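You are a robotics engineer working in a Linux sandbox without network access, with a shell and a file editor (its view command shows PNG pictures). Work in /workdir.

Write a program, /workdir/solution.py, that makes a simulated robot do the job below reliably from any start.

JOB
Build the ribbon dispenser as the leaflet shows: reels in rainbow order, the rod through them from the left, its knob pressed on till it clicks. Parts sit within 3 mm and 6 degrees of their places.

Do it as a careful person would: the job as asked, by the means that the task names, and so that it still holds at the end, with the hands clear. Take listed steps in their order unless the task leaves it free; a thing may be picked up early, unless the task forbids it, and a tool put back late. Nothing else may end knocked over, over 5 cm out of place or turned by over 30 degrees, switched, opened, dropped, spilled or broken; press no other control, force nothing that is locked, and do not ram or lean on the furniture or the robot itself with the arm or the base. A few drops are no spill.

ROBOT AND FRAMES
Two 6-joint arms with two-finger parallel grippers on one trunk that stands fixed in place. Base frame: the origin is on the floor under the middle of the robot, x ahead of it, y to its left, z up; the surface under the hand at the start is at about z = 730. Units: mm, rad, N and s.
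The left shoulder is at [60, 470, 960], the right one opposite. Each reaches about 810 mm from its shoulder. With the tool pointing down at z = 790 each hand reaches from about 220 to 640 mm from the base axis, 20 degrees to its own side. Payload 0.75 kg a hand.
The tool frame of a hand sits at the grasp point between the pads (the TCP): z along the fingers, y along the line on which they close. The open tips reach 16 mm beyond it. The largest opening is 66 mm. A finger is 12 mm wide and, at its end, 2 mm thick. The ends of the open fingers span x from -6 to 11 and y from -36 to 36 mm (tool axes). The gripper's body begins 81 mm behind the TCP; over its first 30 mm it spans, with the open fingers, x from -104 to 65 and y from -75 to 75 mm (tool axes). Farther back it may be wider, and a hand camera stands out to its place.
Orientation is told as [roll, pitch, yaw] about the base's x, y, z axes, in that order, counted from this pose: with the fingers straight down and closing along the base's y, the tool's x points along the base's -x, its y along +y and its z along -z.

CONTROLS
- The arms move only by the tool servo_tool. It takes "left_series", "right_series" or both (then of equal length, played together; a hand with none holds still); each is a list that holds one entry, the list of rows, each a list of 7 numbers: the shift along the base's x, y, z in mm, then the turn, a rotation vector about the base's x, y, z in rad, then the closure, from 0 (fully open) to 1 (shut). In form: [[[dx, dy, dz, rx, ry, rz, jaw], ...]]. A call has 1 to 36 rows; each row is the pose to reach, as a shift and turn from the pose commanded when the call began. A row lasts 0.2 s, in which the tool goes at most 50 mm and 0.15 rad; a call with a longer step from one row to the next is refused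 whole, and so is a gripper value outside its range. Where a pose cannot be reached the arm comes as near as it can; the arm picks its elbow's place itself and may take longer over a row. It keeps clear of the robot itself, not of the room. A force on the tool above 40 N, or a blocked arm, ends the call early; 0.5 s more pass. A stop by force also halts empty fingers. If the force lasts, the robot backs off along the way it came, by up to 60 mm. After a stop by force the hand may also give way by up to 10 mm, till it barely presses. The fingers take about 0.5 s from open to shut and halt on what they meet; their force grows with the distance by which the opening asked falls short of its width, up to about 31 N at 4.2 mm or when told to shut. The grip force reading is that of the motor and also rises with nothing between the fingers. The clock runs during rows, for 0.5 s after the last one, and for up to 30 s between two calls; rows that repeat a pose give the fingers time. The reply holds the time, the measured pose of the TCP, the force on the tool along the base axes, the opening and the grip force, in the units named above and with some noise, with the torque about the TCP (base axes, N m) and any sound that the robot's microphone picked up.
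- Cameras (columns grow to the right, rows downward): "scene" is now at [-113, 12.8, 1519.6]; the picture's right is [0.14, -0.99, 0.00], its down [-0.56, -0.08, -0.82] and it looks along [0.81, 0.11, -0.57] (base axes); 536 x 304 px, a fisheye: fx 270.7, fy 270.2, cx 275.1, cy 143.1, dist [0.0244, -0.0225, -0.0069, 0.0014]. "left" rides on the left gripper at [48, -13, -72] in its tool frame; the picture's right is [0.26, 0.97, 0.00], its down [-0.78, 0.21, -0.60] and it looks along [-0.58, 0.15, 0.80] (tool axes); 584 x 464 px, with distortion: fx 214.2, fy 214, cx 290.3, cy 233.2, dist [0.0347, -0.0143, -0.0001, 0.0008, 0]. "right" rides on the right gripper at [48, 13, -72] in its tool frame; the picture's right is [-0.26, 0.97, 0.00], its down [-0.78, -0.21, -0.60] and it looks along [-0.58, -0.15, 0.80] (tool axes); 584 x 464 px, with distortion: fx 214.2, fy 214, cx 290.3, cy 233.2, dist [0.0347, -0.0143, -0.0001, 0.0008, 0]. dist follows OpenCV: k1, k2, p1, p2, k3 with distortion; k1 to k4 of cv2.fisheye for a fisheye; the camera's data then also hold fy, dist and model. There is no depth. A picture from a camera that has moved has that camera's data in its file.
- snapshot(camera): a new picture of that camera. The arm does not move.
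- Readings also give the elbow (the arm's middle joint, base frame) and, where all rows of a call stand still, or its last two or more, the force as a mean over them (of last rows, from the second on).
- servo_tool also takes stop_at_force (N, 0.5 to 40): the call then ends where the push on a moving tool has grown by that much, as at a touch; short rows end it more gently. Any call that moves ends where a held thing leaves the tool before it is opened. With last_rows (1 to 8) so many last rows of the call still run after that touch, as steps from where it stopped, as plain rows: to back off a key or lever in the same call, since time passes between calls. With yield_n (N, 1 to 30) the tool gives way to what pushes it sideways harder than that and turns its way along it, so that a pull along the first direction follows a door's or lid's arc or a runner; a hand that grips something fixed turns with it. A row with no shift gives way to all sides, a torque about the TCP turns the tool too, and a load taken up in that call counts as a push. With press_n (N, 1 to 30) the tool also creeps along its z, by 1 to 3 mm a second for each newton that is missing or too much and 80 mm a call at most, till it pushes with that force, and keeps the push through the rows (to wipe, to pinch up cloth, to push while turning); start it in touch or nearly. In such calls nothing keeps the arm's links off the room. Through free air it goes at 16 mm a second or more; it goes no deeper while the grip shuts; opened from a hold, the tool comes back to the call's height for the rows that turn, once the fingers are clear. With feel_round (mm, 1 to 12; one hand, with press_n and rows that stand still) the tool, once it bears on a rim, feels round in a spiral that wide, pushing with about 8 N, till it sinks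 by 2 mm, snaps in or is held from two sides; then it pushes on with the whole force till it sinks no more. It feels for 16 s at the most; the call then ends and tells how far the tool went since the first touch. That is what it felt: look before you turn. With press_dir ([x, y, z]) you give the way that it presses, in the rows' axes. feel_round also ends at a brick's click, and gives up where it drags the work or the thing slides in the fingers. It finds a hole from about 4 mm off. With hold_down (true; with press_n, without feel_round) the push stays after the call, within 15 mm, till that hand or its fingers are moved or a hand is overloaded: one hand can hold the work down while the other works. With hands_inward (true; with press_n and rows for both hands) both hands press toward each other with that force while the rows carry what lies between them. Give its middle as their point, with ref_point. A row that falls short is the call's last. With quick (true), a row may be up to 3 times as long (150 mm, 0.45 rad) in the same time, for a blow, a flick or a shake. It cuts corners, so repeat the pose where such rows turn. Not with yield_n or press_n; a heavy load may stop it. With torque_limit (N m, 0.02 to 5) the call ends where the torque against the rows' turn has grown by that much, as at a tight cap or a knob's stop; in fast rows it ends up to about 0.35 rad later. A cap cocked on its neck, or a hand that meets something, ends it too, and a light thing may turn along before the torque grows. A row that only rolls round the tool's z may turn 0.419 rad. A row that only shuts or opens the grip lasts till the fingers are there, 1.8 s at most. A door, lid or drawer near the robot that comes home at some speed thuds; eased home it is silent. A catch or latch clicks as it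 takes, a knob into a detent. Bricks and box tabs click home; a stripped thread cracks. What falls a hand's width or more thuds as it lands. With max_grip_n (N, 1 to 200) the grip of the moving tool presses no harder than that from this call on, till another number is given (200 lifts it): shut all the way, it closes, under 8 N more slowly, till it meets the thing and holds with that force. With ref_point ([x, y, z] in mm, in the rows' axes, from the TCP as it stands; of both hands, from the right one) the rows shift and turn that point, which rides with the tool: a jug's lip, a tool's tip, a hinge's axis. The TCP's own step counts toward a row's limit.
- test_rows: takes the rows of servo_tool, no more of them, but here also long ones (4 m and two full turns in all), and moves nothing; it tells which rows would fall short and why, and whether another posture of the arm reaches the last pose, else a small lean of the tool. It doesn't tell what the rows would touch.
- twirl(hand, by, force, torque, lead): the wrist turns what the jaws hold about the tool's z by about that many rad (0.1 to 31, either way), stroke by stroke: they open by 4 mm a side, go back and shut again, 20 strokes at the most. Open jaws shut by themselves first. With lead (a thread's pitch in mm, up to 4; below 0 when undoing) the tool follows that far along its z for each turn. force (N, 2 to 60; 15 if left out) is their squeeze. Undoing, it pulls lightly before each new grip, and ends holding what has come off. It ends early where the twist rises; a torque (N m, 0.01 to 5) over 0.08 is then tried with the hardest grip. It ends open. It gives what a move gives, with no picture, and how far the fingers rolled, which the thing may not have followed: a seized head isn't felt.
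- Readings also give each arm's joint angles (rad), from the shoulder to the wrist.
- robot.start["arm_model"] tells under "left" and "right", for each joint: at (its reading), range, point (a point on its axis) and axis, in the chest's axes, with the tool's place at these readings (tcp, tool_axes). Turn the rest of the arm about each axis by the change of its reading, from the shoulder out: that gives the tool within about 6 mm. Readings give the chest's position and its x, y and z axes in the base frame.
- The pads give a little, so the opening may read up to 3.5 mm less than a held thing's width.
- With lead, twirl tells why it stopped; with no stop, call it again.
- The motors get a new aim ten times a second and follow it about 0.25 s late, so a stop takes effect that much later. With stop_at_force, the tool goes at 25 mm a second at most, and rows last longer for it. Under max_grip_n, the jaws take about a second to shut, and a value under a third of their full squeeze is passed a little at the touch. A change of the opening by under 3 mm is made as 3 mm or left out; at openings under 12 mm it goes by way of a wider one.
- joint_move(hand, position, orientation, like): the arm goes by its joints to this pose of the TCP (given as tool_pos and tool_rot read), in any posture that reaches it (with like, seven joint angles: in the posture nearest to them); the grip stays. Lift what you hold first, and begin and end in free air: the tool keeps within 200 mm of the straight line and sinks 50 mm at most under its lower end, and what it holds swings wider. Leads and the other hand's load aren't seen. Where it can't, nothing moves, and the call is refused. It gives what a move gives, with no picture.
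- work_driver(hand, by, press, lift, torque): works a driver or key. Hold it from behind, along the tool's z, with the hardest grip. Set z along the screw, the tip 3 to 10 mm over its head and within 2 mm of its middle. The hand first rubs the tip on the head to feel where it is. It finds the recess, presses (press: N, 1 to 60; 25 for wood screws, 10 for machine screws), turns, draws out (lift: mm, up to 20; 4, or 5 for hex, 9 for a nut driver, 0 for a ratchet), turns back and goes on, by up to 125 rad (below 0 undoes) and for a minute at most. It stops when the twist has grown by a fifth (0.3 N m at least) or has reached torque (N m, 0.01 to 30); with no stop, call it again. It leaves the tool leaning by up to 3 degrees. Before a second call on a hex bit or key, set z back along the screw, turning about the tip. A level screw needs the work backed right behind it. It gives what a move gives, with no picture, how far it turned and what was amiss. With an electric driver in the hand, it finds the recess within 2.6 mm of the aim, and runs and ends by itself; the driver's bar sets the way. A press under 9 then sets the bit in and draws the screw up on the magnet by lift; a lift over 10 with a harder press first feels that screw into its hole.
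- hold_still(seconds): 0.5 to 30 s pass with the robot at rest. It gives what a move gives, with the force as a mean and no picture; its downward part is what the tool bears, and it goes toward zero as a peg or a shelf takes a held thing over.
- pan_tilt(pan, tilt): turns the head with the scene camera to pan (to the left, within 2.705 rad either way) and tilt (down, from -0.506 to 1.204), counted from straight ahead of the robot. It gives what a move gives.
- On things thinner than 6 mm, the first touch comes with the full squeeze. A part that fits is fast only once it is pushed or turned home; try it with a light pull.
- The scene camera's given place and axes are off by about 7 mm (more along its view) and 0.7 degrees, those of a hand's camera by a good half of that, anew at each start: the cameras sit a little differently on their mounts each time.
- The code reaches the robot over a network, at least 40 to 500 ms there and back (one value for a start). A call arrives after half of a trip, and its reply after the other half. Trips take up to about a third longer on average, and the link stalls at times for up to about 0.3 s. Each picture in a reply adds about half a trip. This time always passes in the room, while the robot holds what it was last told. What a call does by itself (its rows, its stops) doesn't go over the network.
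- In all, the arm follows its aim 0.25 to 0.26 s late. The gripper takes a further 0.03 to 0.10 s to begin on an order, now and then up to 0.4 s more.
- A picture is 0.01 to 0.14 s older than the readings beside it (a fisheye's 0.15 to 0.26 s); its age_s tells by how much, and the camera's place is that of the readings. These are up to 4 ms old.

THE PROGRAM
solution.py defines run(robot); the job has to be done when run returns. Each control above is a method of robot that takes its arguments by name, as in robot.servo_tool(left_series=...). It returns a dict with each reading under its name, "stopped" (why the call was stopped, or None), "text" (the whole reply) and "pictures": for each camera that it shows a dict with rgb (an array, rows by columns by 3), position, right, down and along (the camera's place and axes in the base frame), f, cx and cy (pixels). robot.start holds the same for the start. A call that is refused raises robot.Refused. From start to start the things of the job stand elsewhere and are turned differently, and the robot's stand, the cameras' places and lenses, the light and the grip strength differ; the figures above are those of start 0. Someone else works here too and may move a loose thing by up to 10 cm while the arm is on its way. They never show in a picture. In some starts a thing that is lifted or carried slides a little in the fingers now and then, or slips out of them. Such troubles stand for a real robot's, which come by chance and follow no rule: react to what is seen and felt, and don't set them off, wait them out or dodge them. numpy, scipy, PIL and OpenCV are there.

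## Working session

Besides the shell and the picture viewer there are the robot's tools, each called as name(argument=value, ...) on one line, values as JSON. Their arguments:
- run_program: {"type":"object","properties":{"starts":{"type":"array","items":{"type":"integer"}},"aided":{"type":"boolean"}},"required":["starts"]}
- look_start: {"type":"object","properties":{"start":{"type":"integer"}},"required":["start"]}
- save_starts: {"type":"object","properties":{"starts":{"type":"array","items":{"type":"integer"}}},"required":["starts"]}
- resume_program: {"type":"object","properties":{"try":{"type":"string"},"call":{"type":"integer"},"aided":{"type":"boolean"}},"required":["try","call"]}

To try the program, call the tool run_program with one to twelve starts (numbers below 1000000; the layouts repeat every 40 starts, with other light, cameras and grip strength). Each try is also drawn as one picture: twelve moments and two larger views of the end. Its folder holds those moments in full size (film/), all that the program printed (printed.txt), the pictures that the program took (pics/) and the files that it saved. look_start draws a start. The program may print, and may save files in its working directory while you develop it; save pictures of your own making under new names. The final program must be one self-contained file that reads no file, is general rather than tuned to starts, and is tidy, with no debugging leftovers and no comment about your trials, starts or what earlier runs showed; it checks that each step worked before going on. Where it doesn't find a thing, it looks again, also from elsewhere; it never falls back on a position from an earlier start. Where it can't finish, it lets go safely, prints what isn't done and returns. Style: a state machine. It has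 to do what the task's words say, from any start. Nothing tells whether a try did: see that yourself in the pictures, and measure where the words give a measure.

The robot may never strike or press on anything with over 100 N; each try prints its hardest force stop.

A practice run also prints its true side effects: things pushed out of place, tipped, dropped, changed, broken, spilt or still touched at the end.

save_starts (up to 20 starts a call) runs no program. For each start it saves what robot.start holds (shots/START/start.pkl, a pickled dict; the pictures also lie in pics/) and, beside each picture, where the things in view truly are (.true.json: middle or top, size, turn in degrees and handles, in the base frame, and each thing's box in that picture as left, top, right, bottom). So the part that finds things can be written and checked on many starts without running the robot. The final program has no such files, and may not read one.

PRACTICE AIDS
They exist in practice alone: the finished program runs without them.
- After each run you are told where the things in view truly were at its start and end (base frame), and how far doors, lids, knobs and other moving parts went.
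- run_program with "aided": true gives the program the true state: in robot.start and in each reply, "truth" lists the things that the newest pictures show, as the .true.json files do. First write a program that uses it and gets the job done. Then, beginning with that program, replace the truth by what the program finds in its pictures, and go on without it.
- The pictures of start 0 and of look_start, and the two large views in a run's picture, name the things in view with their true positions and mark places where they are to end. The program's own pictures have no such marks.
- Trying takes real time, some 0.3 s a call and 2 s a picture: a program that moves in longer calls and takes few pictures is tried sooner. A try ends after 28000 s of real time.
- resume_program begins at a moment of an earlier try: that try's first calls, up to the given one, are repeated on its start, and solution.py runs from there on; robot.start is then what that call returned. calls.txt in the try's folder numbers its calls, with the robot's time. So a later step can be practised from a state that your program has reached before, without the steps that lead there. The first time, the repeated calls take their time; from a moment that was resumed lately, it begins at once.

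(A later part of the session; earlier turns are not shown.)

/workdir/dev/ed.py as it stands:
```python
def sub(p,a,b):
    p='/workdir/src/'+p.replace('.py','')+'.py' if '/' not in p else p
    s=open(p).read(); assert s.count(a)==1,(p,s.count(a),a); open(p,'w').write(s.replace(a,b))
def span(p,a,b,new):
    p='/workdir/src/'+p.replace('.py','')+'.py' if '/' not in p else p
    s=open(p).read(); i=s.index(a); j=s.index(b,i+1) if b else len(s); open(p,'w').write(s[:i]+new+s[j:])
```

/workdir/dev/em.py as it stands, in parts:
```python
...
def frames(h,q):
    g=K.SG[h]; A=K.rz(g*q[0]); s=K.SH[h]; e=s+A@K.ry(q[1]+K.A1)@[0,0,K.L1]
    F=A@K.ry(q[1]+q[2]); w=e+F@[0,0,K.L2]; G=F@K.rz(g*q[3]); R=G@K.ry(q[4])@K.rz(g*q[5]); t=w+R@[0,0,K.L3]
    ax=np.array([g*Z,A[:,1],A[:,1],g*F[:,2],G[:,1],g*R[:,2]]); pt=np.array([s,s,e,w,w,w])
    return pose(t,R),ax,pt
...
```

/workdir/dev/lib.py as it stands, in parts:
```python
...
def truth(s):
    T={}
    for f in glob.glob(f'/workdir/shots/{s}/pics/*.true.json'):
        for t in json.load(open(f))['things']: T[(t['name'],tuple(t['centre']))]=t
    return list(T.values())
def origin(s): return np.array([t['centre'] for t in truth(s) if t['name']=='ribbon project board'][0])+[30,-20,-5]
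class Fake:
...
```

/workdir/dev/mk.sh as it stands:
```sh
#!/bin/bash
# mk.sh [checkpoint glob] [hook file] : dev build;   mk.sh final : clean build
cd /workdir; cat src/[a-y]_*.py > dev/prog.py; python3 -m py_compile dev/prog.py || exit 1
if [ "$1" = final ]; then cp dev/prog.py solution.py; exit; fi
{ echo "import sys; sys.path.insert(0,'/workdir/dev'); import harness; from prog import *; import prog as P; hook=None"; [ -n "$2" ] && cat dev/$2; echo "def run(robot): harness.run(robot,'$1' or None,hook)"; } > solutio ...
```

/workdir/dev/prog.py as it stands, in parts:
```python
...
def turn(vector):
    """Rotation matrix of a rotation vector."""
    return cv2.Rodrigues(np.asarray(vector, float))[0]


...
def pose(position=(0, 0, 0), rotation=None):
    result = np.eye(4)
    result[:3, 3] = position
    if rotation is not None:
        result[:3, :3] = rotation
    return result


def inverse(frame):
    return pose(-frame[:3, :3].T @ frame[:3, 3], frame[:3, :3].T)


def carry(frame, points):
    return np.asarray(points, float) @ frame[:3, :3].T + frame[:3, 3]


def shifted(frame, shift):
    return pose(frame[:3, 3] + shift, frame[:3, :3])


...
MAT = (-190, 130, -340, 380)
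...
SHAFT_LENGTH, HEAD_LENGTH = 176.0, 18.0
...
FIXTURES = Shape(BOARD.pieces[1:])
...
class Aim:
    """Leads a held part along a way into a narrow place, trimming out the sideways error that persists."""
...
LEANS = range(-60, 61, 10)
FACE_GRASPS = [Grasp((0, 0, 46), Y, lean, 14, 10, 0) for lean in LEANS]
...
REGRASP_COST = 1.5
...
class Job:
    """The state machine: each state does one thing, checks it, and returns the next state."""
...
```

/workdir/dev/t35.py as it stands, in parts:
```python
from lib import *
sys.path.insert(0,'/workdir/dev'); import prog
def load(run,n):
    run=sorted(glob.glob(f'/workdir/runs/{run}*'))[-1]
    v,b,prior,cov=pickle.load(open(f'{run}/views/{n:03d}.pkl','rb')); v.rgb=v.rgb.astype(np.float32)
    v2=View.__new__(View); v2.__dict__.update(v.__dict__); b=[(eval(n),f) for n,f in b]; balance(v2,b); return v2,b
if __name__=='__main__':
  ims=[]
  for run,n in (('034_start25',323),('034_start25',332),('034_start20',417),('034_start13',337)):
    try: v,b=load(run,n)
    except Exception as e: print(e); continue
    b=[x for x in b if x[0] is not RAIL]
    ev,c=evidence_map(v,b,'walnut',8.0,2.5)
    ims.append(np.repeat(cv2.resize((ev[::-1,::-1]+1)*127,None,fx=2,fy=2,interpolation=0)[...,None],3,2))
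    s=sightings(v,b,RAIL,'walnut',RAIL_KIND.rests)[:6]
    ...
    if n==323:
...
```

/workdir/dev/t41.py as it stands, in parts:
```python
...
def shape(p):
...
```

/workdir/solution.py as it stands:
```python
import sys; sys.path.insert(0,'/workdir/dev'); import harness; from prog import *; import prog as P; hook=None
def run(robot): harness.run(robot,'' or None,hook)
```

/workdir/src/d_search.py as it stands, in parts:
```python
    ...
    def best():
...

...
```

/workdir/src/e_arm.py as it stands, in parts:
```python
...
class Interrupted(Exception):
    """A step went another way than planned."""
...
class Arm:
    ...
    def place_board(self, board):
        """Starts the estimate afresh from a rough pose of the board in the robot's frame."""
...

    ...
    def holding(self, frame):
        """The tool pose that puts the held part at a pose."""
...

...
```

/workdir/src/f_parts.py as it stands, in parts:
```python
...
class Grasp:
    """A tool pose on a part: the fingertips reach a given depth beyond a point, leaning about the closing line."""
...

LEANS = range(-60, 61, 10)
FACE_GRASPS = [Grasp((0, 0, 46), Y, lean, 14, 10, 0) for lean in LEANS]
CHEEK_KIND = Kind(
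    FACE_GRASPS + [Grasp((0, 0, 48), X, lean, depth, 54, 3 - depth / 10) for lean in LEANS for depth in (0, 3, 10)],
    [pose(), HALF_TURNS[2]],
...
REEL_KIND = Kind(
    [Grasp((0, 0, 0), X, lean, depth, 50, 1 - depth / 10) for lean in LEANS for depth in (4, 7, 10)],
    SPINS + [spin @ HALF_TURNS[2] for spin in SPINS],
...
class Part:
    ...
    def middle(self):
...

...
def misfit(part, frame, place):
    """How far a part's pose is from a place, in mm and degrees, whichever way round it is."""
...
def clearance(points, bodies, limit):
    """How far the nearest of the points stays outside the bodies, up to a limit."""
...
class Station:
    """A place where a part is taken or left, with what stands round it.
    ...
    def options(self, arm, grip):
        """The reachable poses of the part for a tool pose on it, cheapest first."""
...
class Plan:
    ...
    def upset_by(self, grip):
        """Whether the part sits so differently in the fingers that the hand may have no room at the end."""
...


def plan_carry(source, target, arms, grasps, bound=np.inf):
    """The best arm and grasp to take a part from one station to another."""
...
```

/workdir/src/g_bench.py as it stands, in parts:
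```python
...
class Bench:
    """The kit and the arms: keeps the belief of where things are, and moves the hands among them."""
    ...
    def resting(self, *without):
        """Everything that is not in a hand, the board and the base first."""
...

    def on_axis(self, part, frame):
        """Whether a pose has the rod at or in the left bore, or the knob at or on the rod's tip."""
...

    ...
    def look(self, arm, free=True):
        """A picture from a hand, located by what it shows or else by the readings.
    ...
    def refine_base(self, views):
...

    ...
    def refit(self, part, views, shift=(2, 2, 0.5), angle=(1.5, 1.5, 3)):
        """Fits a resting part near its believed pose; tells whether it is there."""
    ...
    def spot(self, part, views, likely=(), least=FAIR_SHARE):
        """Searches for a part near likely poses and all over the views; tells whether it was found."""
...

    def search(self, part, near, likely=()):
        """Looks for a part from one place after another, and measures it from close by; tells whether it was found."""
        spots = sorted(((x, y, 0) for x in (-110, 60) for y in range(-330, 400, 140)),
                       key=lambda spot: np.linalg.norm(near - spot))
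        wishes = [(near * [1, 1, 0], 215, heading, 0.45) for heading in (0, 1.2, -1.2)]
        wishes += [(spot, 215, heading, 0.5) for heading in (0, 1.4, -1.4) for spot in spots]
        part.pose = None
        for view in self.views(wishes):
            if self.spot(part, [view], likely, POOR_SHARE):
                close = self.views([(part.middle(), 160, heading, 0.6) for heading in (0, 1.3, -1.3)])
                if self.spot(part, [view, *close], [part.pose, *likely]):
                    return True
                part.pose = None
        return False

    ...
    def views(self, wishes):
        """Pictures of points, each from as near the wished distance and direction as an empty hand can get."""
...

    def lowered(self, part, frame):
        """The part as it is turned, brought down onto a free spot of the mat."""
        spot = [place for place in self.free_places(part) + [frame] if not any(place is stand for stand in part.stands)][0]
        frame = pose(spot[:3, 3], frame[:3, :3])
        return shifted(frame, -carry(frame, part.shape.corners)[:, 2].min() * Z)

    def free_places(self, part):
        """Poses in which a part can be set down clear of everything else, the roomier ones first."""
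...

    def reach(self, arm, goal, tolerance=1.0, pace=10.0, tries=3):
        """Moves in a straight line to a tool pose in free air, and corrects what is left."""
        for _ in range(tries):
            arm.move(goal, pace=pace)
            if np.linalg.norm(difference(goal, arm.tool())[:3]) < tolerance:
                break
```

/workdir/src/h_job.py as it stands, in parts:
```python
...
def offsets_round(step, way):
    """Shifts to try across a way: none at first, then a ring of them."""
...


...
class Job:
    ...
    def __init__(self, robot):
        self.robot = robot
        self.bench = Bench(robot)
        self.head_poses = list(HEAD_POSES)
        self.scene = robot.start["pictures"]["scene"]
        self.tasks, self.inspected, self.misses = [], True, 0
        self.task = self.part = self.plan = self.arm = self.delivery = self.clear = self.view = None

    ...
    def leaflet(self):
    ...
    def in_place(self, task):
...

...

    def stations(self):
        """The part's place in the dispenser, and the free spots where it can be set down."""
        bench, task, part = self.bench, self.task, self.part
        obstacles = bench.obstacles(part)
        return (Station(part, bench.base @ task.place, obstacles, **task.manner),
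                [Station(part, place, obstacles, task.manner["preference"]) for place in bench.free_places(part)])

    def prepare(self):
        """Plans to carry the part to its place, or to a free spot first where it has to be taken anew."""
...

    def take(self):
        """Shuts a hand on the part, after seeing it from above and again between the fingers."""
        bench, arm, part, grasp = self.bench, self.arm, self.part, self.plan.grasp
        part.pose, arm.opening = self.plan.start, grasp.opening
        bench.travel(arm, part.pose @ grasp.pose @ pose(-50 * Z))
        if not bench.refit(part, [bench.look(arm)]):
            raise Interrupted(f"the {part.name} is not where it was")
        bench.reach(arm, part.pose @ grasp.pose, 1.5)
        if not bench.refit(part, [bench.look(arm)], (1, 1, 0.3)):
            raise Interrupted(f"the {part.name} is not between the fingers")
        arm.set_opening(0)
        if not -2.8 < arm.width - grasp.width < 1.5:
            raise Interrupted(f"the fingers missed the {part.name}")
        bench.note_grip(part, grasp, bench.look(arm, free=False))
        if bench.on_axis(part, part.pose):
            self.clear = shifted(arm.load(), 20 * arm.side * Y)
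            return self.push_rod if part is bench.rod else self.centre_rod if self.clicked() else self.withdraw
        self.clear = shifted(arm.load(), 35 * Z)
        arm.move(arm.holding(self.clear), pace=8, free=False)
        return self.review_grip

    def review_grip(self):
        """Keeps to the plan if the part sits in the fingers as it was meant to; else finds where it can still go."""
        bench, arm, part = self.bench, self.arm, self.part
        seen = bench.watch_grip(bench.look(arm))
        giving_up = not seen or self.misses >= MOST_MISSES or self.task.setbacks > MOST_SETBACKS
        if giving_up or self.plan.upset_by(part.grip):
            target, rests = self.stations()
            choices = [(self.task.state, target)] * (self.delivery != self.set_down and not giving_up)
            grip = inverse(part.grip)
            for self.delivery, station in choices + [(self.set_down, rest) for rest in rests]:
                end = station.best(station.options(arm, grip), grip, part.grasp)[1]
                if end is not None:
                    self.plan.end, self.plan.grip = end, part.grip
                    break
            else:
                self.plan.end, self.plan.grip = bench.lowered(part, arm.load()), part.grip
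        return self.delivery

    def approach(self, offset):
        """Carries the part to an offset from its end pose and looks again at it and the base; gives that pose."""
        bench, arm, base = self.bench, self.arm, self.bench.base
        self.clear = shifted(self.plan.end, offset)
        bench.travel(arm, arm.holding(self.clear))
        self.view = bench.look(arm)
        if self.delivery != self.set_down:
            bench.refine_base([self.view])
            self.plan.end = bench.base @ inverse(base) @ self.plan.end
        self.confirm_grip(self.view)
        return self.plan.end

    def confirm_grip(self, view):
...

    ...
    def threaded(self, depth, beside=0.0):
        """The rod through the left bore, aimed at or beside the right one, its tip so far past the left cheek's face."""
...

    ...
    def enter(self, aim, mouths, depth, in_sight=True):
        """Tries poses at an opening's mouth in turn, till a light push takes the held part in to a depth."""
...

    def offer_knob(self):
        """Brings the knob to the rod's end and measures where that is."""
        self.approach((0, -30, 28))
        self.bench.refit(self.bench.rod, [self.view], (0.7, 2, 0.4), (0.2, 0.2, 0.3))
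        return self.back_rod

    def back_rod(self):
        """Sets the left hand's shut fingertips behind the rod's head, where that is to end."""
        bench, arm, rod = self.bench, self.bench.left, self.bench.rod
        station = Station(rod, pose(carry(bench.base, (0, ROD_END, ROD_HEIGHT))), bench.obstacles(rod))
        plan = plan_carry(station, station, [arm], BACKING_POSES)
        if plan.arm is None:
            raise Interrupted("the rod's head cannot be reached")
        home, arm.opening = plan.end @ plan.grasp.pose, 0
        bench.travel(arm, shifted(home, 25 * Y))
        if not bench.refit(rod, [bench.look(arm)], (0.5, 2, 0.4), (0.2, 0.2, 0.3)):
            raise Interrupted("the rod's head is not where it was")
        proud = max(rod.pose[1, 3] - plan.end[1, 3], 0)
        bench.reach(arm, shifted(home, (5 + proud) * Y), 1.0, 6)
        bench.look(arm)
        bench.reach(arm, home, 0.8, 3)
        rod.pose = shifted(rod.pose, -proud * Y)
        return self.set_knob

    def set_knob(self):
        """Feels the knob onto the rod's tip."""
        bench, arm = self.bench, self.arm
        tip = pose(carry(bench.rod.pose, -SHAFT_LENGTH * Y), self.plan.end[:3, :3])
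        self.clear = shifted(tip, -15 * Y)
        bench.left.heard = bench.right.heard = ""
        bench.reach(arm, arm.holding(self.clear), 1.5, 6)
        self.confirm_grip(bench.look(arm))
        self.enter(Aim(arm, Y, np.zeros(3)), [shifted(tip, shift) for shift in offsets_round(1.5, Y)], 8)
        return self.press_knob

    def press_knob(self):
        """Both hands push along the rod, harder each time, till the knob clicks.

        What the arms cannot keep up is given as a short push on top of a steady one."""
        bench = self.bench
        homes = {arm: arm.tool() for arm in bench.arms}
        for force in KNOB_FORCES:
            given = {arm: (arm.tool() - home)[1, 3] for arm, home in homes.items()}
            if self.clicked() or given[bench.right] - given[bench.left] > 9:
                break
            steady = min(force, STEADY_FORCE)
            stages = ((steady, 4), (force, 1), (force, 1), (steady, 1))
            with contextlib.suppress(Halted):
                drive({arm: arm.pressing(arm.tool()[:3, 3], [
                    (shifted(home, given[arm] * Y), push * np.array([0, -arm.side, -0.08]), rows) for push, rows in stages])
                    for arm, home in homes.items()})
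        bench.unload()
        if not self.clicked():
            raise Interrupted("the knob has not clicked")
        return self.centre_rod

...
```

```bash
cd /workdir/dev; cat > u.py <<'E'
from ed import *
f='h_job'
span(f,"    def offer_knob(","    def back_rod",'''    def measure_rod(self, view):
        """Fits the rod as it lies in the bores; tells whether it is seen."""
        rod = self.bench.rod
        rod.pose = self.threaded(self.threaded(0)[1, 3] - rod.pose[1, 3])
        return self.bench.refit(rod, [view], (0.7, 2, 0.5), (0.2, 0.2, 0.3))

    def offer_knob(self):
        self.approach((0, -30, 28))
        return self.back_rod

''')
sub(f,"if not bench.refit(rod, [bench.look(arm)], (0.5, 2, 0.4), (0.2, 0.2, 0.3)):","if not self.measure_rod(bench.look(arm)):")
span(f,"    def set_knob(","    def press_knob",'''    def set_knob(self):
        """Feels the knob onto the rod's tip."""
        bench, arm, axes = self.bench, self.arm, self.plan.end[:3, :3]
        self.clear = pose(carry(bench.rod.pose, -(SHAFT_LENGTH + 15) * Y), axes)
        bench.left.heard = bench.right.heard = ""
        bench.reach(arm, arm.holding(self.clear), 1.5, 6)
        view = bench.look(arm)
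        self.confirm_grip(view)
        self.measure_rod(view)
        tip = pose(carry(bench.rod.pose, -SHAFT_LENGTH * Y), axes)
        self.enter(Aim(arm, Y, np.zeros(3)), [shifted(tip, shift) for shift in offsets_round(1.5, Y)], 8)
        return self.press_knob

''')
sub(f,'''        self.view = bench.look(arm)
        if self.delivery != self.set_down:
            bench.refine_base([self.view])
            self.plan.end = bench.base @ inverse(base) @ self.plan.end
        self.confirm_grip(self.view)
''','''        view = bench.look(arm)
        if self.delivery != self.set_down:
            bench.refine_base([view])
            self.plan.end = bench.base @ inverse(base) @ self.plan.end
        self.confirm_grip(view)
''')
sub(f,"self.clear = self.view = None","self.clear = None")
E
PYTHONPATH=. python3 u.py; ./mk.sh; cat > t42.py <<'E'
from lib import *
def desc(job):
    t=time.time()
    try: job.prepare()
    except Interrupted as e: return 'FAIL'
    pl=job.plan
    return '%s%s %s%.1f %.0fs'%(job.delivery.__name__[:4],pl.end[:2,3].astype(int) if job.delivery==job.set_down else '',pl.arm.name[0],pl.cost,time.time()-t)
for s in range(int(sys.argv[1]),40,2):
    O=origin(s); job=Job(Fake(s)); b=job.bench
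    for a in b.arms: a.place_board(pose(O))
    job.tasks=job.leaflet(); o=''
    r=[t for t in truth(s) if t['name']=='tie rail'][0]
    b.rail.pose=pose(np.array(r['centre'])-O,turn([0,0,np.radians(r['yaw']+90)]))
    for t in job.tasks[:2]:
        job.task,job.part=t,t.part
        o+=' | '+desc(job)
        if job.delivery==job.set_down: t.part.pose=job.plan.end; o+=' > '+desc(job)
        t.part.pose=t.place
    print(s,O[:2].astype(int),len(b.free_places(t.part)),o,flush=True)
E
export OMP_NUM_THREADS=1 OPENBLAS_NUM_THREADS=1; (python3 t42.py 0 & python3 t42.py 1; wait) | sort -n
```

```text
0 [500 -50] 20  | set_[-165   45] l0.5 1s > seat r0.3 0s | seat l1.2 0s
1 [500 -50] 19  | set_[-165   15] l0.7 1s > seat r0.3 0s | seat l1.2 0s
2 [ 500 -150] 18  | set_[-105  120] l1.6 0s > seat r0.2 0s | set_[-150  165] l0.6 1s > seat r0.7 0s
3 [ 400 -100] 22  | set_[-105   90] l0.2 1s > seat r0.1 0s | seat l0.9 0s
4 [ 400 -100] 20  | set_[-150   60] l0.3 1s > seat r0.1 0s | seat l0.9 0s
5 [500  50] 20  | seat l3.2 1s | seat l0.2 0s
6 [ 550 -100] 22  | set_[-150   75] l1.7 0s > seat r0.4 0s | set_[-150   75] l1.1 1s > seat r2.0 0s
7 [500 -50] 21  | set_[-165   45] l0.5 1s > seat r0.3 0s | seat l1.2 0s
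8 [500  50] 18  | seat l3.2 1s | seat l0.2 0s
9 [550   0] 20  | set_[-150    0] l0.8 0s > seat r1.1 0s | seat l1.0 0s
10 [550 -50] 22  | set_[-150   45] l1.1 1s > seat r0.7 0s | seat l2.2 0s
11 [450   0] 22  | set_[-105    0] l0.3 1s > seat r0.4 0s | seat l0.2 0s
12 [450   0] 20  | set_[-90   0] l0.3 1s > seat r0.4 0s | seat l0.2 0s
13 [ 400 -150] 23  | set_[-150   90] l0.7 1s > seat r0.1 0s | set_[-150  135] l0.2 1s > seat r0.1 0s
14 [450   0] 21  | set_[-165    0] l0.1 1s > seat r0.3 0s | seat l0.2 0s
15 [400  50] 20  | seat l1.0 0s | seat l0.0 0s
16 [ 500 -150] 18  | set_[-105  120] l1.6 0s > seat r0.2 0s | set_[-150  165] l0.6 1s > seat r0.7 0s
17 [ 400 -100] 21  | set_[-105  120] l0.2 1s > seat r0.3 0s | seat l0.9 0s
18 [500   0] 21  | set_[-150   30] l0.3 1s > seat r0.8 0s | seat l0.5 0s
19 [500 -50] 21  | set_[-150   45] l0.5 1s > seat r0.4 0s | seat l1.2 0s
20 [ 550 -100] 20  | set_[-150   75] l1.7 0s > seat r0.4 0s | set_[-150   75] l1.1 1s > seat r2.0 0s
21 [500 -50] 18  | set_[-150  120] l0.5 1s > seat r1.4 0s | seat l1.2 0s
22 [450   0] 18  | set_[-90 -30] l0.7 1s > seat r0.3 0s | seat l0.2 0s
23 [400   0] 21  | set_[-150    0] l0.1 1s > seat r0.1 0s | seat l0.1 0s
24 [450 -50] 20  | set_[-165    0] l0.6 1s > seat r0.1 0s | seat l0.6 0s
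25 [450 -50] 19  | set_[-90  45] l0.4 1s > seat r0.3 0s | seat l0.6 0s
26 [ 450 -100] 21  | set_[-150   45] l0.7 1s > seat r0.1 0s | seat l1.5 0s
27 [ 450 -150] 21  | set_[-105  135] l0.9 1s > seat r0.2 0s | set_[-150  135] l0.3 1s > seat r0.3 0s
28 [500   0] 19  | set_[-90 -30] l1.1 1s > seat r0.6 0s | seat l0.5 0s
29 [450   0] 21  | set_[-165   15] l0.1 1s > seat r0.3 0s | seat l0.2 0s
30 [ 550 -100] 20  | set_[-150   90] l1.6 0s > seat r0.5 0s | set_[-150   90] l0.9 1s > seat r2.0 0s
31 [500 -50] 21  | set_[-120   30] l0.8 1s > seat r0.4 0s | seat l1.2 0s
32 [ 450 -100] 23  | set_[-105   60] l0.8 1s > seat r0.1 0s | seat l1.5 0s
33 [ 550 -100] 18  | set_[-150  120] l1.5 0s > seat r0.8 0s | set_[-105  120] l0.9 0s > seat r2.3 0s
34 [450  50] 20  | seat l1.8 0s | seat l0.1 0s
35 [400   0] 21  | set_[-165    0] l0.1 1s > seat r0.1 0s | seat l0.1 0s
36 [ 400 -100] 20  | set_[-105   75] l0.3 1s > seat r0.1 0s | seat l0.9 0s
37 [ 450 -100] 21  | set_[-120   75] l0.5 1s > seat r0.1 0s | seat l1.5 0s
38 [ 550 -100] 21  | set_[-165   90] l1.5 0s > seat r0.4 0s | set_[-165   90] l0.9 1s > seat r2.0 0s
39 [ 550 -150] 21  | set_[-150  120] l2.7 0s > seat r0.3 0s | set_[-150  120] l1.5 1s > seat r1.1 0s
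```

```bash
cd /workdir/dev; cat > t43.py <<'E'
from t35 import *
def bench_for(run,ns,name):
    s=int(run.split('start')[1]); b=Bench(Fake(s)); views=[]; part=getattr(b,name)
    for n in ns:
        v,bod=load(run,n); v.bod=[x for x in bod if x[0] is not part.shape or part.shape is CHEEK]; views.append(v)
    b.sight=lambda view,part,carrier=np.eye(4):(view,view.bod,carrier)
    return b,part,views
def go(run,ns,name,least=FAIR_SHARE):
    b,p,V=bench_for(run,ns,name); t=time.time(); log=[]; fb=globals()['fit_body']
    def f(*a): r=fb(*a); log.append((r[2]*r[3],r[2],r[3],r[0])); return r
    Bench.spot.__globals__['fit_body']=f
    ok=b.spot(p,V,[],least); Bench.spot.__globals__['fit_body']=fb
    log.sort(key=lambda x:-x[0]); others=[x for x in log if np.greater(misfit(p,x[3],log[0][3]),(6,20)).any()]
    print(run,ns[:4],ok,p.middle() if ok else '',p.pose[:3,1] if ok else '',len(log),'best %.0f %.2f'%log[0][1:3] if log else '','next %.0f %.2f'%others[0][1:3] if others else '',others[0][3][:3,1] if others else '','%.1fs'%(time.time()-t),flush=True); return p
if __name__=='__main__':
  if sys.argv[1]=='0':
    for n in (323,332): go('034_start25',[n],'rail',POOR_SHARE)
    go('034_start25',[320,323,325,332],'rail')
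    for n in (264,266,268,270,272,301,303): go('034_start34',[n],'knob',POOR_SHARE)
    go('034_start34',[264,266,268,272],'knob'); go('034_start34',[301,303,272],'knob')
  else:
    for d in sorted(glob.glob('/workdir/runs/034_*')):
        run=os.path.basename(d); s=int(run.split('start')[1])
        ns=sorted(int(os.path.basename(f)[:3]) for f in glob.glob(d+'/views/*.pkl'))[:12]
        if s==20: ns.remove(20)
        p=go(run,ns,'rail'); r=[t for t in truth(s) if t['name']=='tie rail'][0]
        print('     err',misfit(p,p.pose,pose(np.array(r['centre'])-origin(s),turn([0,0,np.radians(r['yaw']+90)]))))
E
export OMP_NUM_THREADS=1 OPENBLAS_NUM_THREADS=1; python3 t43.py 0 > /tmp/a & python3 t43.py 1 > /tmp/b; wait; cat /tmp/a /tmp/b | sed 's/np.float64//g'
```

```text
034_start25 [323] True [-157.77  -26.42    4.85] [-0.14 -0.99  0.  ] 3 best 156 0.86 next 34 0.22 [-0.17 -0.99  0.01] 0.8s
034_start25 [332] True [-157.81  -26.39    5.02] [-0.14 -0.99  0.  ] 2 best 123 0.85 next 26 0.22 [-0.07 -1.    0.  ] 0.5s
034_start25 [320, 323, 325, 332] True [-157.78  -26.34    4.99] [-0.14 -0.99  0.  ] 3 best 501 0.78 next 195 0.36 [-0.14 -0.99  0.  ] 2.7s
034_start34 [264] True [-135.32 -302.71   10.9 ] [-0.12 -0.99  0.  ] 22 best 17 0.47 next 14 0.38 [-0.92  0.39  0.  ] 0.8s
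034_start34 [266] True [-135.06 -298.03   10.84] [0.16 0.99 0.02] 24 best 42 0.75 next 33 0.64 [-0.15 -0.99 -0.  ] 0.9s
034_start34 [268] True [-134.75 -297.96   10.85] [-0.36 -0.93  0.  ] 15 best 27 0.53 next 26 0.52 [ 0.  0. -1.] 0.7s
034_start34 [270] False   0    0.1s
034_start34 [272] True [-134.96 -298.3    11.04] [ 0.2   0.98 -0.01] 10 best 39 0.77 next 30 0.62 [-0.15 -0.99 -0.01] 0.5s
034_start34 [301] True [-135.22 -298.15   11.08] [ 0.13  0.99 -0.  ] 24 best 38 0.65 next 32 0.59 [-0.17 -0.99 -0.01] 0.9s
034_start34 [303] True [-135.31 -298.25   11.14] [ 0.21  0.98 -0.  ] 24 best 42 0.69 next 37 0.65 [-0.18 -0.98 -0.01] 0.9s
034_start34 [264, 266, 268, 272] True [-135.18 -298.13   11.43] [0.14 0.99 0.01] 36 best 126 0.65 next 109 0.60 [-0.16 -0.99 -0.01] 4.1s
034_start34 [301, 303, 272] True [-135.24 -298.2    11.39] [ 0.2   0.98 -0.01] 24 best 119 0.72 next 98 0.63 [-0.17 -0.98 -0.02] 2.6s
034_start10 [6, 8, 10, 12] True [-87.85   7.05   5.02] [-0.24 -0.97  0.  ] 31 best 833 0.81 next 563 0.57 [-0.24 -0.97 -0.  ] 14.0s
     err ((0.1632108408115867), (0.9018197386074797))
034_start12 [6, 8, 10, 12] True [-119.83  -87.84    5.06] [-0.39  0.92 -0.  ] 28 best 876 0.77 next 323 0.44 [-0.39  0.92  0.  ] 11.0s
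     err ((0.23751732525278682), (0.31753421903742146))
034_start13 [6, 8, 10, 12] True [-131.8   -53.82    4.89] [-0.77 -0.63 -0.  ] 36 best 544 0.58 next 399 0.45 [-0.77 -0.63 -0.  ] 10.4s
     err ((0.2859593773438286), (0.6016780168466977))
034_start18 [6, 8, 10, 12] True [-109.94  -84.77    5.06] [-0.17  0.99 -0.  ] 26 best 1368 0.78 next 865 0.52 [-0.17  0.99 -0.  ] 13.4s
     err ((0.24578265562248627), (0.34236942121008507))
034_start20 [6, 8, 10, 12] True [-125.97  -90.9     5.08] [-0.46  0.89  0.  ] 10 best 946 0.72 next 758 0.57 [-0.46  0.89  0.  ] 6.5s
     err ((0.1306848251474079), (0.6380300675458851))
034_start23 [5, 7, 9, 11] True [-81.93   8.16   4.97] [-0.11 -0.99  0.  ] 30 best 1284 0.80 next 934 0.60 [-0.11 -0.99  0.  ] 11.6s
     err ((0.17785923785672741), (0.40345537955930333))
034_start25 [6, 8, 10, 12] True [-138.86   38.24    4.99] [-0.13 -0.99 -0.  ] 36 best 748 0.78 next 574 0.60 [-0.13 -0.99 -0.  ] 13.4s
     err ((0.2802308621070168), (0.5678839664245818))
034_start27 [6, 8, 10, 12] True [-107.86 -112.8     5.02] [-0.37 -0.93 -0.  ] 36 best 869 0.84 next 684 0.67 [-0.37 -0.93 -0.  ] 13.5s
     err ((0.2480098816797069), (0.5343496800130537))
034_start30 [6, 8, 10, 12] True [-136.92 -116.86    5.02] [-0.45 -0.89  0.  ] 19 best 1129 0.81 next 559 0.45 [-0.45 -0.89  0.  ] 10.2s
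     err ((0.16271759431313376), (0.8287819411295652))
034_start34 [5, 7, 9, 11] True [-111.88   29.13    5.02] [-0.53  0.85  0.  ] 36 best 1103 0.79 next 249 0.19 [-0.64  0.77  0.02] 15.1s
     err ((0.1737686872608581), (0.3878702494287817))
034_start38 [6, 8, 10, 12] True [-94.93  35.16   4.97] [-0.31  0.95 -0.  ] 36 best 1150 0.77 next 834 0.57 [-0.31  0.95 -0.  ] 16.4s
     err ((0.1751364500882428), (0.3812643090341426))
034_start8 [6, 8, 10, 12] True [-134.91    0.2     5.01] [0.03 1.   0.  ] 23 best 1279 0.80 next 784 0.49 [-0.03 -1.   -0.  ] 11.7s
     err ((0.21894467366511475), (0.11660202236714344))
```

```bash
cd /workdir/dev; cat > u.py <<'E'
from ed import *
sub('g_bench',"    def search(self",'''    def unmoved(self, part, view):
        """Fits a resting part near its believed pose, unless it is better matched elsewhere; tells whether it is there."""
        believed, middle = part.pose, part.middle()
        if self.spot(part, [view], [believed]) and np.linalg.norm(part.middle() - middle) > 8:
            return False
        part.pose = believed
        return self.refit(part, [view])

    def search(self''')
sub('h_job','''        if not bench.refit(part, [bench.look(arm)]):
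            raise Interrupted(f"the {part.name} is not where it was")''','''        if not bench.unmoved(part, bench.look(arm)):
            raise Interrupted(f"the {part.name} is not where it was")''')
E
PYTHONPATH=. python3 u.py; ./mk.sh; cat > t44.py <<'E'
from lib import *
import collections
rng=np.random.default_rng(int(sys.argv[1])); tally=collections.defaultdict(lambda:[0,0,0]); 
def solve_(job):
    o=[]
    for i in range(4):
        try: job.prepare()
        except Interrupted as e: return None
        o.append(job.plan.cost)
        if job.delivery!=job.set_down: return o
        job.part.pose=job.plan.end
t0=time.time()
while time.time()-t0<float(sys.argv[2]):
    s=int(rng.integers(40)); O=origin(s); job=Job(Fake(s)); b=job.bench
    for a in b.arms: a.place_board(pose(O))
    job.tasks=job.leaflet()
    r=[t for t in truth(s) if t['name']=='tie rail'][0]
    b.rail.pose=pose(np.array(r['centre'])-O,turn([0,0,np.radians(r['yaw']+90)]))
    pick=[rng.integers(2),2+rng.integers(6),8,9,10]
    for i,t in enumerate(job.tasks):
        p=t.part; job.task,job.part=t,p
        if i in pick:
            home=p.pose; mid=p.middle()
            for k,rest in enumerate(p.kind.rests):
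                moved=k==[0,1,0,0,0][pick.index(i)]
                for _ in range(200):
                    yaw=np.arctan2(-home[0,1],home[1,1])+rng.uniform(-.3,.3) if moved else rng.uniform(0,6.3)
                    p.pose=pose(rotation=turn(yaw*Z))@rest; d=rng.uniform(-100,100,2)
                    p.pose=shifted(p.pose,np.r_[(mid-p.middle())[:2]+d,0]); m=p.middle(); P=carry(p.pose,p.skin)
                    if 30<np.linalg.norm(d)<100 and (P[:,:2].min(0)>[MAT[0],MAT[2]]).all() and (P[:,:2].max(0)<[MAT[1],MAT[3]]).all() and clearance(P,[(FIXTURES,pose())]+b.resting(p)[1:],9)>8: break
                else: continue
                fr=p.pose; res=solve_(job); key=(p.name[-4:],k,moved); tally[key][0]+=1; tally[key][1]+=res is None; tally[key][2]+=res is not None and len(res)>1
                if res is None: print('FAIL',s,O[:2].astype(int),p.name,k,m.round(),'yaw %.0f'%np.degrees(yaw),'first' if p.pose is fr else 'later',flush=True)
        p.pose=t.place
for k,v in sorted(tally.items()): print(k,v)
E
export OMP_NUM_THREADS=1 OPENBLAS_NUM_THREADS=1; python3 t44.py 0 400 > /tmp/a & python3 t44.py 1 400 > /tmp/b; wait; cat /tmp/a /tmp/b | sort | head -90
```

```text
('heek', 0, True) [7, 0, 4]
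('heek', 0, True) [9, 0, 2]
('heek', 1, False) [7, 6, 1]
('heek', 1, False) [9, 2, 7]
('heek', 2, False) [7, 4, 1]
('heek', 2, False) [9, 3, 0]
('knob', 0, True) [7, 0, 3]
('knob', 0, True) [9, 0, 7]
('knob', 1, False) [7, 0, 0]
('knob', 1, False) [9, 0, 0]
('knob', 2, False) [7, 0, 7]
('knob', 2, False) [9, 0, 9]
('rail', 0, True) [7, 0, 0]
('rail', 0, True) [9, 0, 0]
('rail', 1, False) [7, 7, 0]
('rail', 1, False) [9, 9, 0]
('reel', 0, False) [3, 1, 0]
('reel', 0, False) [6, 2, 1]
('reel', 1, True) [4, 0, 0]
('reel', 1, True) [7, 0, 0]
('rod', 0, True) [7, 0, 0]
('rod', 0, True) [9, 0, 0]
FAIL 0 [500 -50] cheek 1 [-22. 322.   5.] yaw 242 first
FAIL 0 [500 -50] tie rail 1 [-87.  93.  11.] yaw 11 first
FAIL 10 [550 -50] tie rail 1 [-121.   40.   11.] yaw 319 first
FAIL 11 [450   0] cheek 1 [  3. 211.   5.] yaw 160 first
FAIL 11 [450   0] tie rail 1 [ -84. -205.   11.] yaw 352 first
FAIL 18 [500   0] tie rail 1 [-73. -12.  11.] yaw 1 first
FAIL 20 [ 550 -100] cheek 1 [ -2. 306.   5.] yaw 14 first
FAIL 20 [ 550 -100] cheek 2 [ 31. 291.  27.] yaw 315 first
FAIL 20 [ 550 -100] tie rail 1 [-156.  -24.   11.] yaw 12 first
FAIL 21 [500 -50] reel 0 [ -95. -155.    9.] yaw 292 first
FAIL 21 [500 -50] tie rail 1 [-143.   98.   11.] yaw 157 first
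FAIL 23 [400   0] tie rail 1 [-129.    8.   11.] yaw 164 first
FAIL 24 [450 -50] cheek 1 [ -5. 262.   5.] yaw 238 first
FAIL 24 [450 -50] tie rail 1 [-87.  92.  11.] yaw 138 first
FAIL 30 [ 550 -100] cheek 1 [ 59. 163.   5.] yaw 323 first
FAIL 30 [ 550 -100] cheek 2 [  4. 252.  27.] yaw 327 first
FAIL 30 [ 550 -100] reel 0 [-116. -190.    9.] yaw 12 first
FAIL 30 [ 550 -100] tie rail 1 [-113.  -82.   11.] yaw 169 first
FAIL 33 [ 550 -100] cheek 1 [ 37. 169.   5.] yaw 34 first
FAIL 33 [ 550 -100] cheek 2 [ 57. 175.  27.] yaw 4 first
FAIL 33 [ 550 -100] reel 0 [-115. -151.    9.] yaw 44 first
FAIL 33 [ 550 -100] tie rail 1 [-107.   78.   11.] yaw 337 first
FAIL 34 [450  50] cheek 1 [ -4. 336.   5.] yaw 132 first
FAIL 34 [450  50] cheek 2 [ 87. 262.  27.] yaw 349 first
FAIL 34 [450  50] tie rail 1 [-106.   92.   11.] yaw 298 first
FAIL 34 [450  50] tie rail 1 [-139.   84.   11.] yaw 343 first
FAIL 35 [400   0] cheek 2 [ 82. 271.  27.] yaw 18 first
FAIL 35 [400   0] tie rail 1 [-130.  -68.   11.] yaw 345 first
FAIL 38 [ 550 -100] cheek 1 [-13. 273.   5.] yaw 38 first
FAIL 38 [ 550 -100] cheek 2 [ 34. 304.  27.] yaw 261 first
FAIL 38 [ 550 -100] tie rail 1 [-133.   66.   11.] yaw 152 first
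FAIL 39 [ 550 -150] cheek 2 [ -7. 265.  27.] yaw 11 first
FAIL 39 [ 550 -150] tie rail 1 [-119.   49.   11.] yaw 8 first
FAIL 8 [500  50] tie rail 1 [-131.  -93.   11.] yaw 187 first
```

```bash
cd /workdir/dev; grep -n "def unmoved" ../src/g_bench.py; cat > u.py <<'E'
from ed import *
f='h_job'
span(f,"    def stations(","    def take(",'''    def stations(self, places):
        obstacles = self.bench.obstacles(self.part)
        return [Station(self.part, place, obstacles, self.task.manner["preference"]) for place in places]

    def target(self):
        return Station(self.part, self.bench.base @ self.task.place, self.bench.obstacles(self.part), **self.task.manner)

    def route(self, source, rests):
        """The first carry on the cheapest way to the part's place, straight or by a rest, and the state that ends it."""
        task, target = self.task, self.target()
        plan, delivery = plan_carry(source, target, task.arms, task.grasps), task.state
        bound = plan.cost - REGRASP_COST
        for rest in rests if bound > 1 else []:
            second = plan_carry(rest, target, task.arms, task.grasps, bound)
            first = plan_carry(source, rest, self.bench.arms, self.part.kind.grasps, bound - second.cost)
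            if first.arm is not None:
                plan, delivery, bound = first, self.set_down, first.cost + second.cost - 0.3
        return plan, delivery

    def prepare(self):
        """Plans the next carry. A part that lies awkwardly is first laid down in a handier way."""
        bench, task, part = self.bench, self.task, self.part
        task.done = self.in_place(task)
        if task.done:
            return self.choose
        source, = self.stations([part.pose])
        rests = self.stations([] if bench.on_axis(part, part.pose) else bench.free_places(part))
        self.plan, self.delivery = self.route(source, rests)
        for rest in self.stations(bench.turned_places(part, part.pose) if self.plan.arm is None else []):
            first = plan_carry(source, rest, bench.arms, part.kind.grasps)
            if first.arm is not None and self.route(rest, rests)[0].arm is not None:
                self.plan, self.delivery = first, self.set_down
                break
        if self.plan.arm is None:
            raise Interrupted(f"no grasp is found for the {part.name}")
        self.arm, self.inspected, self.misses = self.plan.arm, False, 0
        task.takes += 1
        return self.take

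''')
span(f,"        if giving_up or self.plan.upset_by(part.grip):","        return self.delivery\n",'''        if giving_up or self.plan.upset_by(part.grip):
            choices = [(self.task.state, self.target())] * (self.delivery != self.set_down and not giving_up)
            places = bench.free_places(part) + bench.turned_places(part, arm.load())
            grip = inverse(part.grip)
            for self.delivery, station in choices + [(self.set_down, rest) for rest in self.stations(places)]:
                end = station.best(station.options(arm, grip), grip, part.grasp)[1]
                if end is not None:
                    self.plan.end, self.plan.grip = end, part.grip
                    break
            else:
                print(f"no place is found to set the {part.name} down")
                return self.finish
''')
f='g_bench'
span(f,"    def lowered(","    def reach",'''    def roomy(self, part, frames):
        """Those of the poses in which a part is clear of everything else, the roomier ones first."""
        others = [(FIXTURES, pose())] + self.resting(part)[1:]
        rooms = np.array([clearance(carry(frame, part.skin), others, 20) for frame in frames])
        return [frames[i] for i in np.argsort(-rooms, kind="stable") if rooms[i] > 8]

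    def free_places(self, part):
        """Poses in which a part can be set down the usual way: its free stands, and spots all over the mat."""
        spots = itertools.product(sorted(range(-195, 200, 15), key=abs), (-105, -90, -120, -150, -135, -165, -75, 100))
        places, others = [], self.resting(part)[1:]
        for frame in self.roomy(part, [pose((x, y, 0)) @ part.kind.rests[0] for y, x in spots]):
            if all(np.linalg.norm(frame - place) > 40 for place in places):
                places.append(frame)
        return [stand for stand in part.stands if clearance(carry(stand, part.skin), others, 5) == 5] + places

    def turned_places(self, part, frame):
        """Poses in which a part can be laid on the mat with the same side up as in a given pose."""
        places = []
        for y, yaw in itertools.product((0, 70, -70, 140, -140), np.radians([0, 45, -45, 90, -90, 135, -135, 180])):
            laid = pose(rotation=turn(yaw * Z) @ frame[:3, :3])
            corners = carry(laid, part.shape.corners)
            places.append(shifted(laid, np.r_[(-120, y) - corners[:, :2].mean(0), -corners[:, 2].min()]))
        return self.roomy(part, places)

''')
f='f_parts'
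sub(f,"LEANS = range(-60, 61, 10)\n","LEANS, ALL_LEANS = range(-60, 61, 10), range(-90, 91, 10)\n")
sub(f,"    FACE_GRASPS + [Grasp((0, 0, 48), X, lean, depth, 54, 3 - depth / 10) for lean in LEANS for depth in (0, 3, 10)],",
      "    FACE_GRASPS + [Grasp((0, 0, 48), X, lean, depth, 54, 3 - depth / 10) for lean in ALL_LEANS for depth in (1, 3, 10)],")
sub(f,"50, 1 - depth / 10) for lean in LEANS for","50, 1 - depth / 10) for lean in ALL_LEANS for")
E
PYTHONPATH=. python3 u.py; ./mk.sh; sed -i 's/for k,rest in enumerate(p.kind.rests):/for k,rest in enumerate(p.kind.rests[:2] if pick.index(i)<2 else p.kind.rests[:1]*(pick.index(i)==2)):/; s/moved=k==\[0,1,0,0,0\]\[pick.index(i)\]/moved=k==[0,1,9,9,9][pick.index(i)]\n                if moved: continue/' t44.py; export OMP_NUM_THREADS=1 OPENBLAS_NUM_THREADS=1; python3 t44.py 0 300 > /tmp/a & python3 t44.py 1 300 > /tmp/b; wait; cat /tmp/a /tmp/b | sort | head -60
```

```text
108:    def unmoved(self, part, view):
('heek', 1, False) [13, 0, 13]
('heek', 1, False) [14, 2, 12]
('reel', 0, False) [8, 0, 1]
('reel', 0, False) [9, 0, 2]
('rod', 0, False) [13, 1, 4]
('rod', 0, False) [14, 0, 2]
FAIL 2 [ 500 -150] cheek 1 [-20. 321.   5.] yaw 64 first
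FAIL 38 [ 550 -100] cheek 1 [ -3. 314.   5.] yaw 15 first
FAIL 39 [ 550 -150] rod 0 [-17. 272.   8.] yaw 196 first
```

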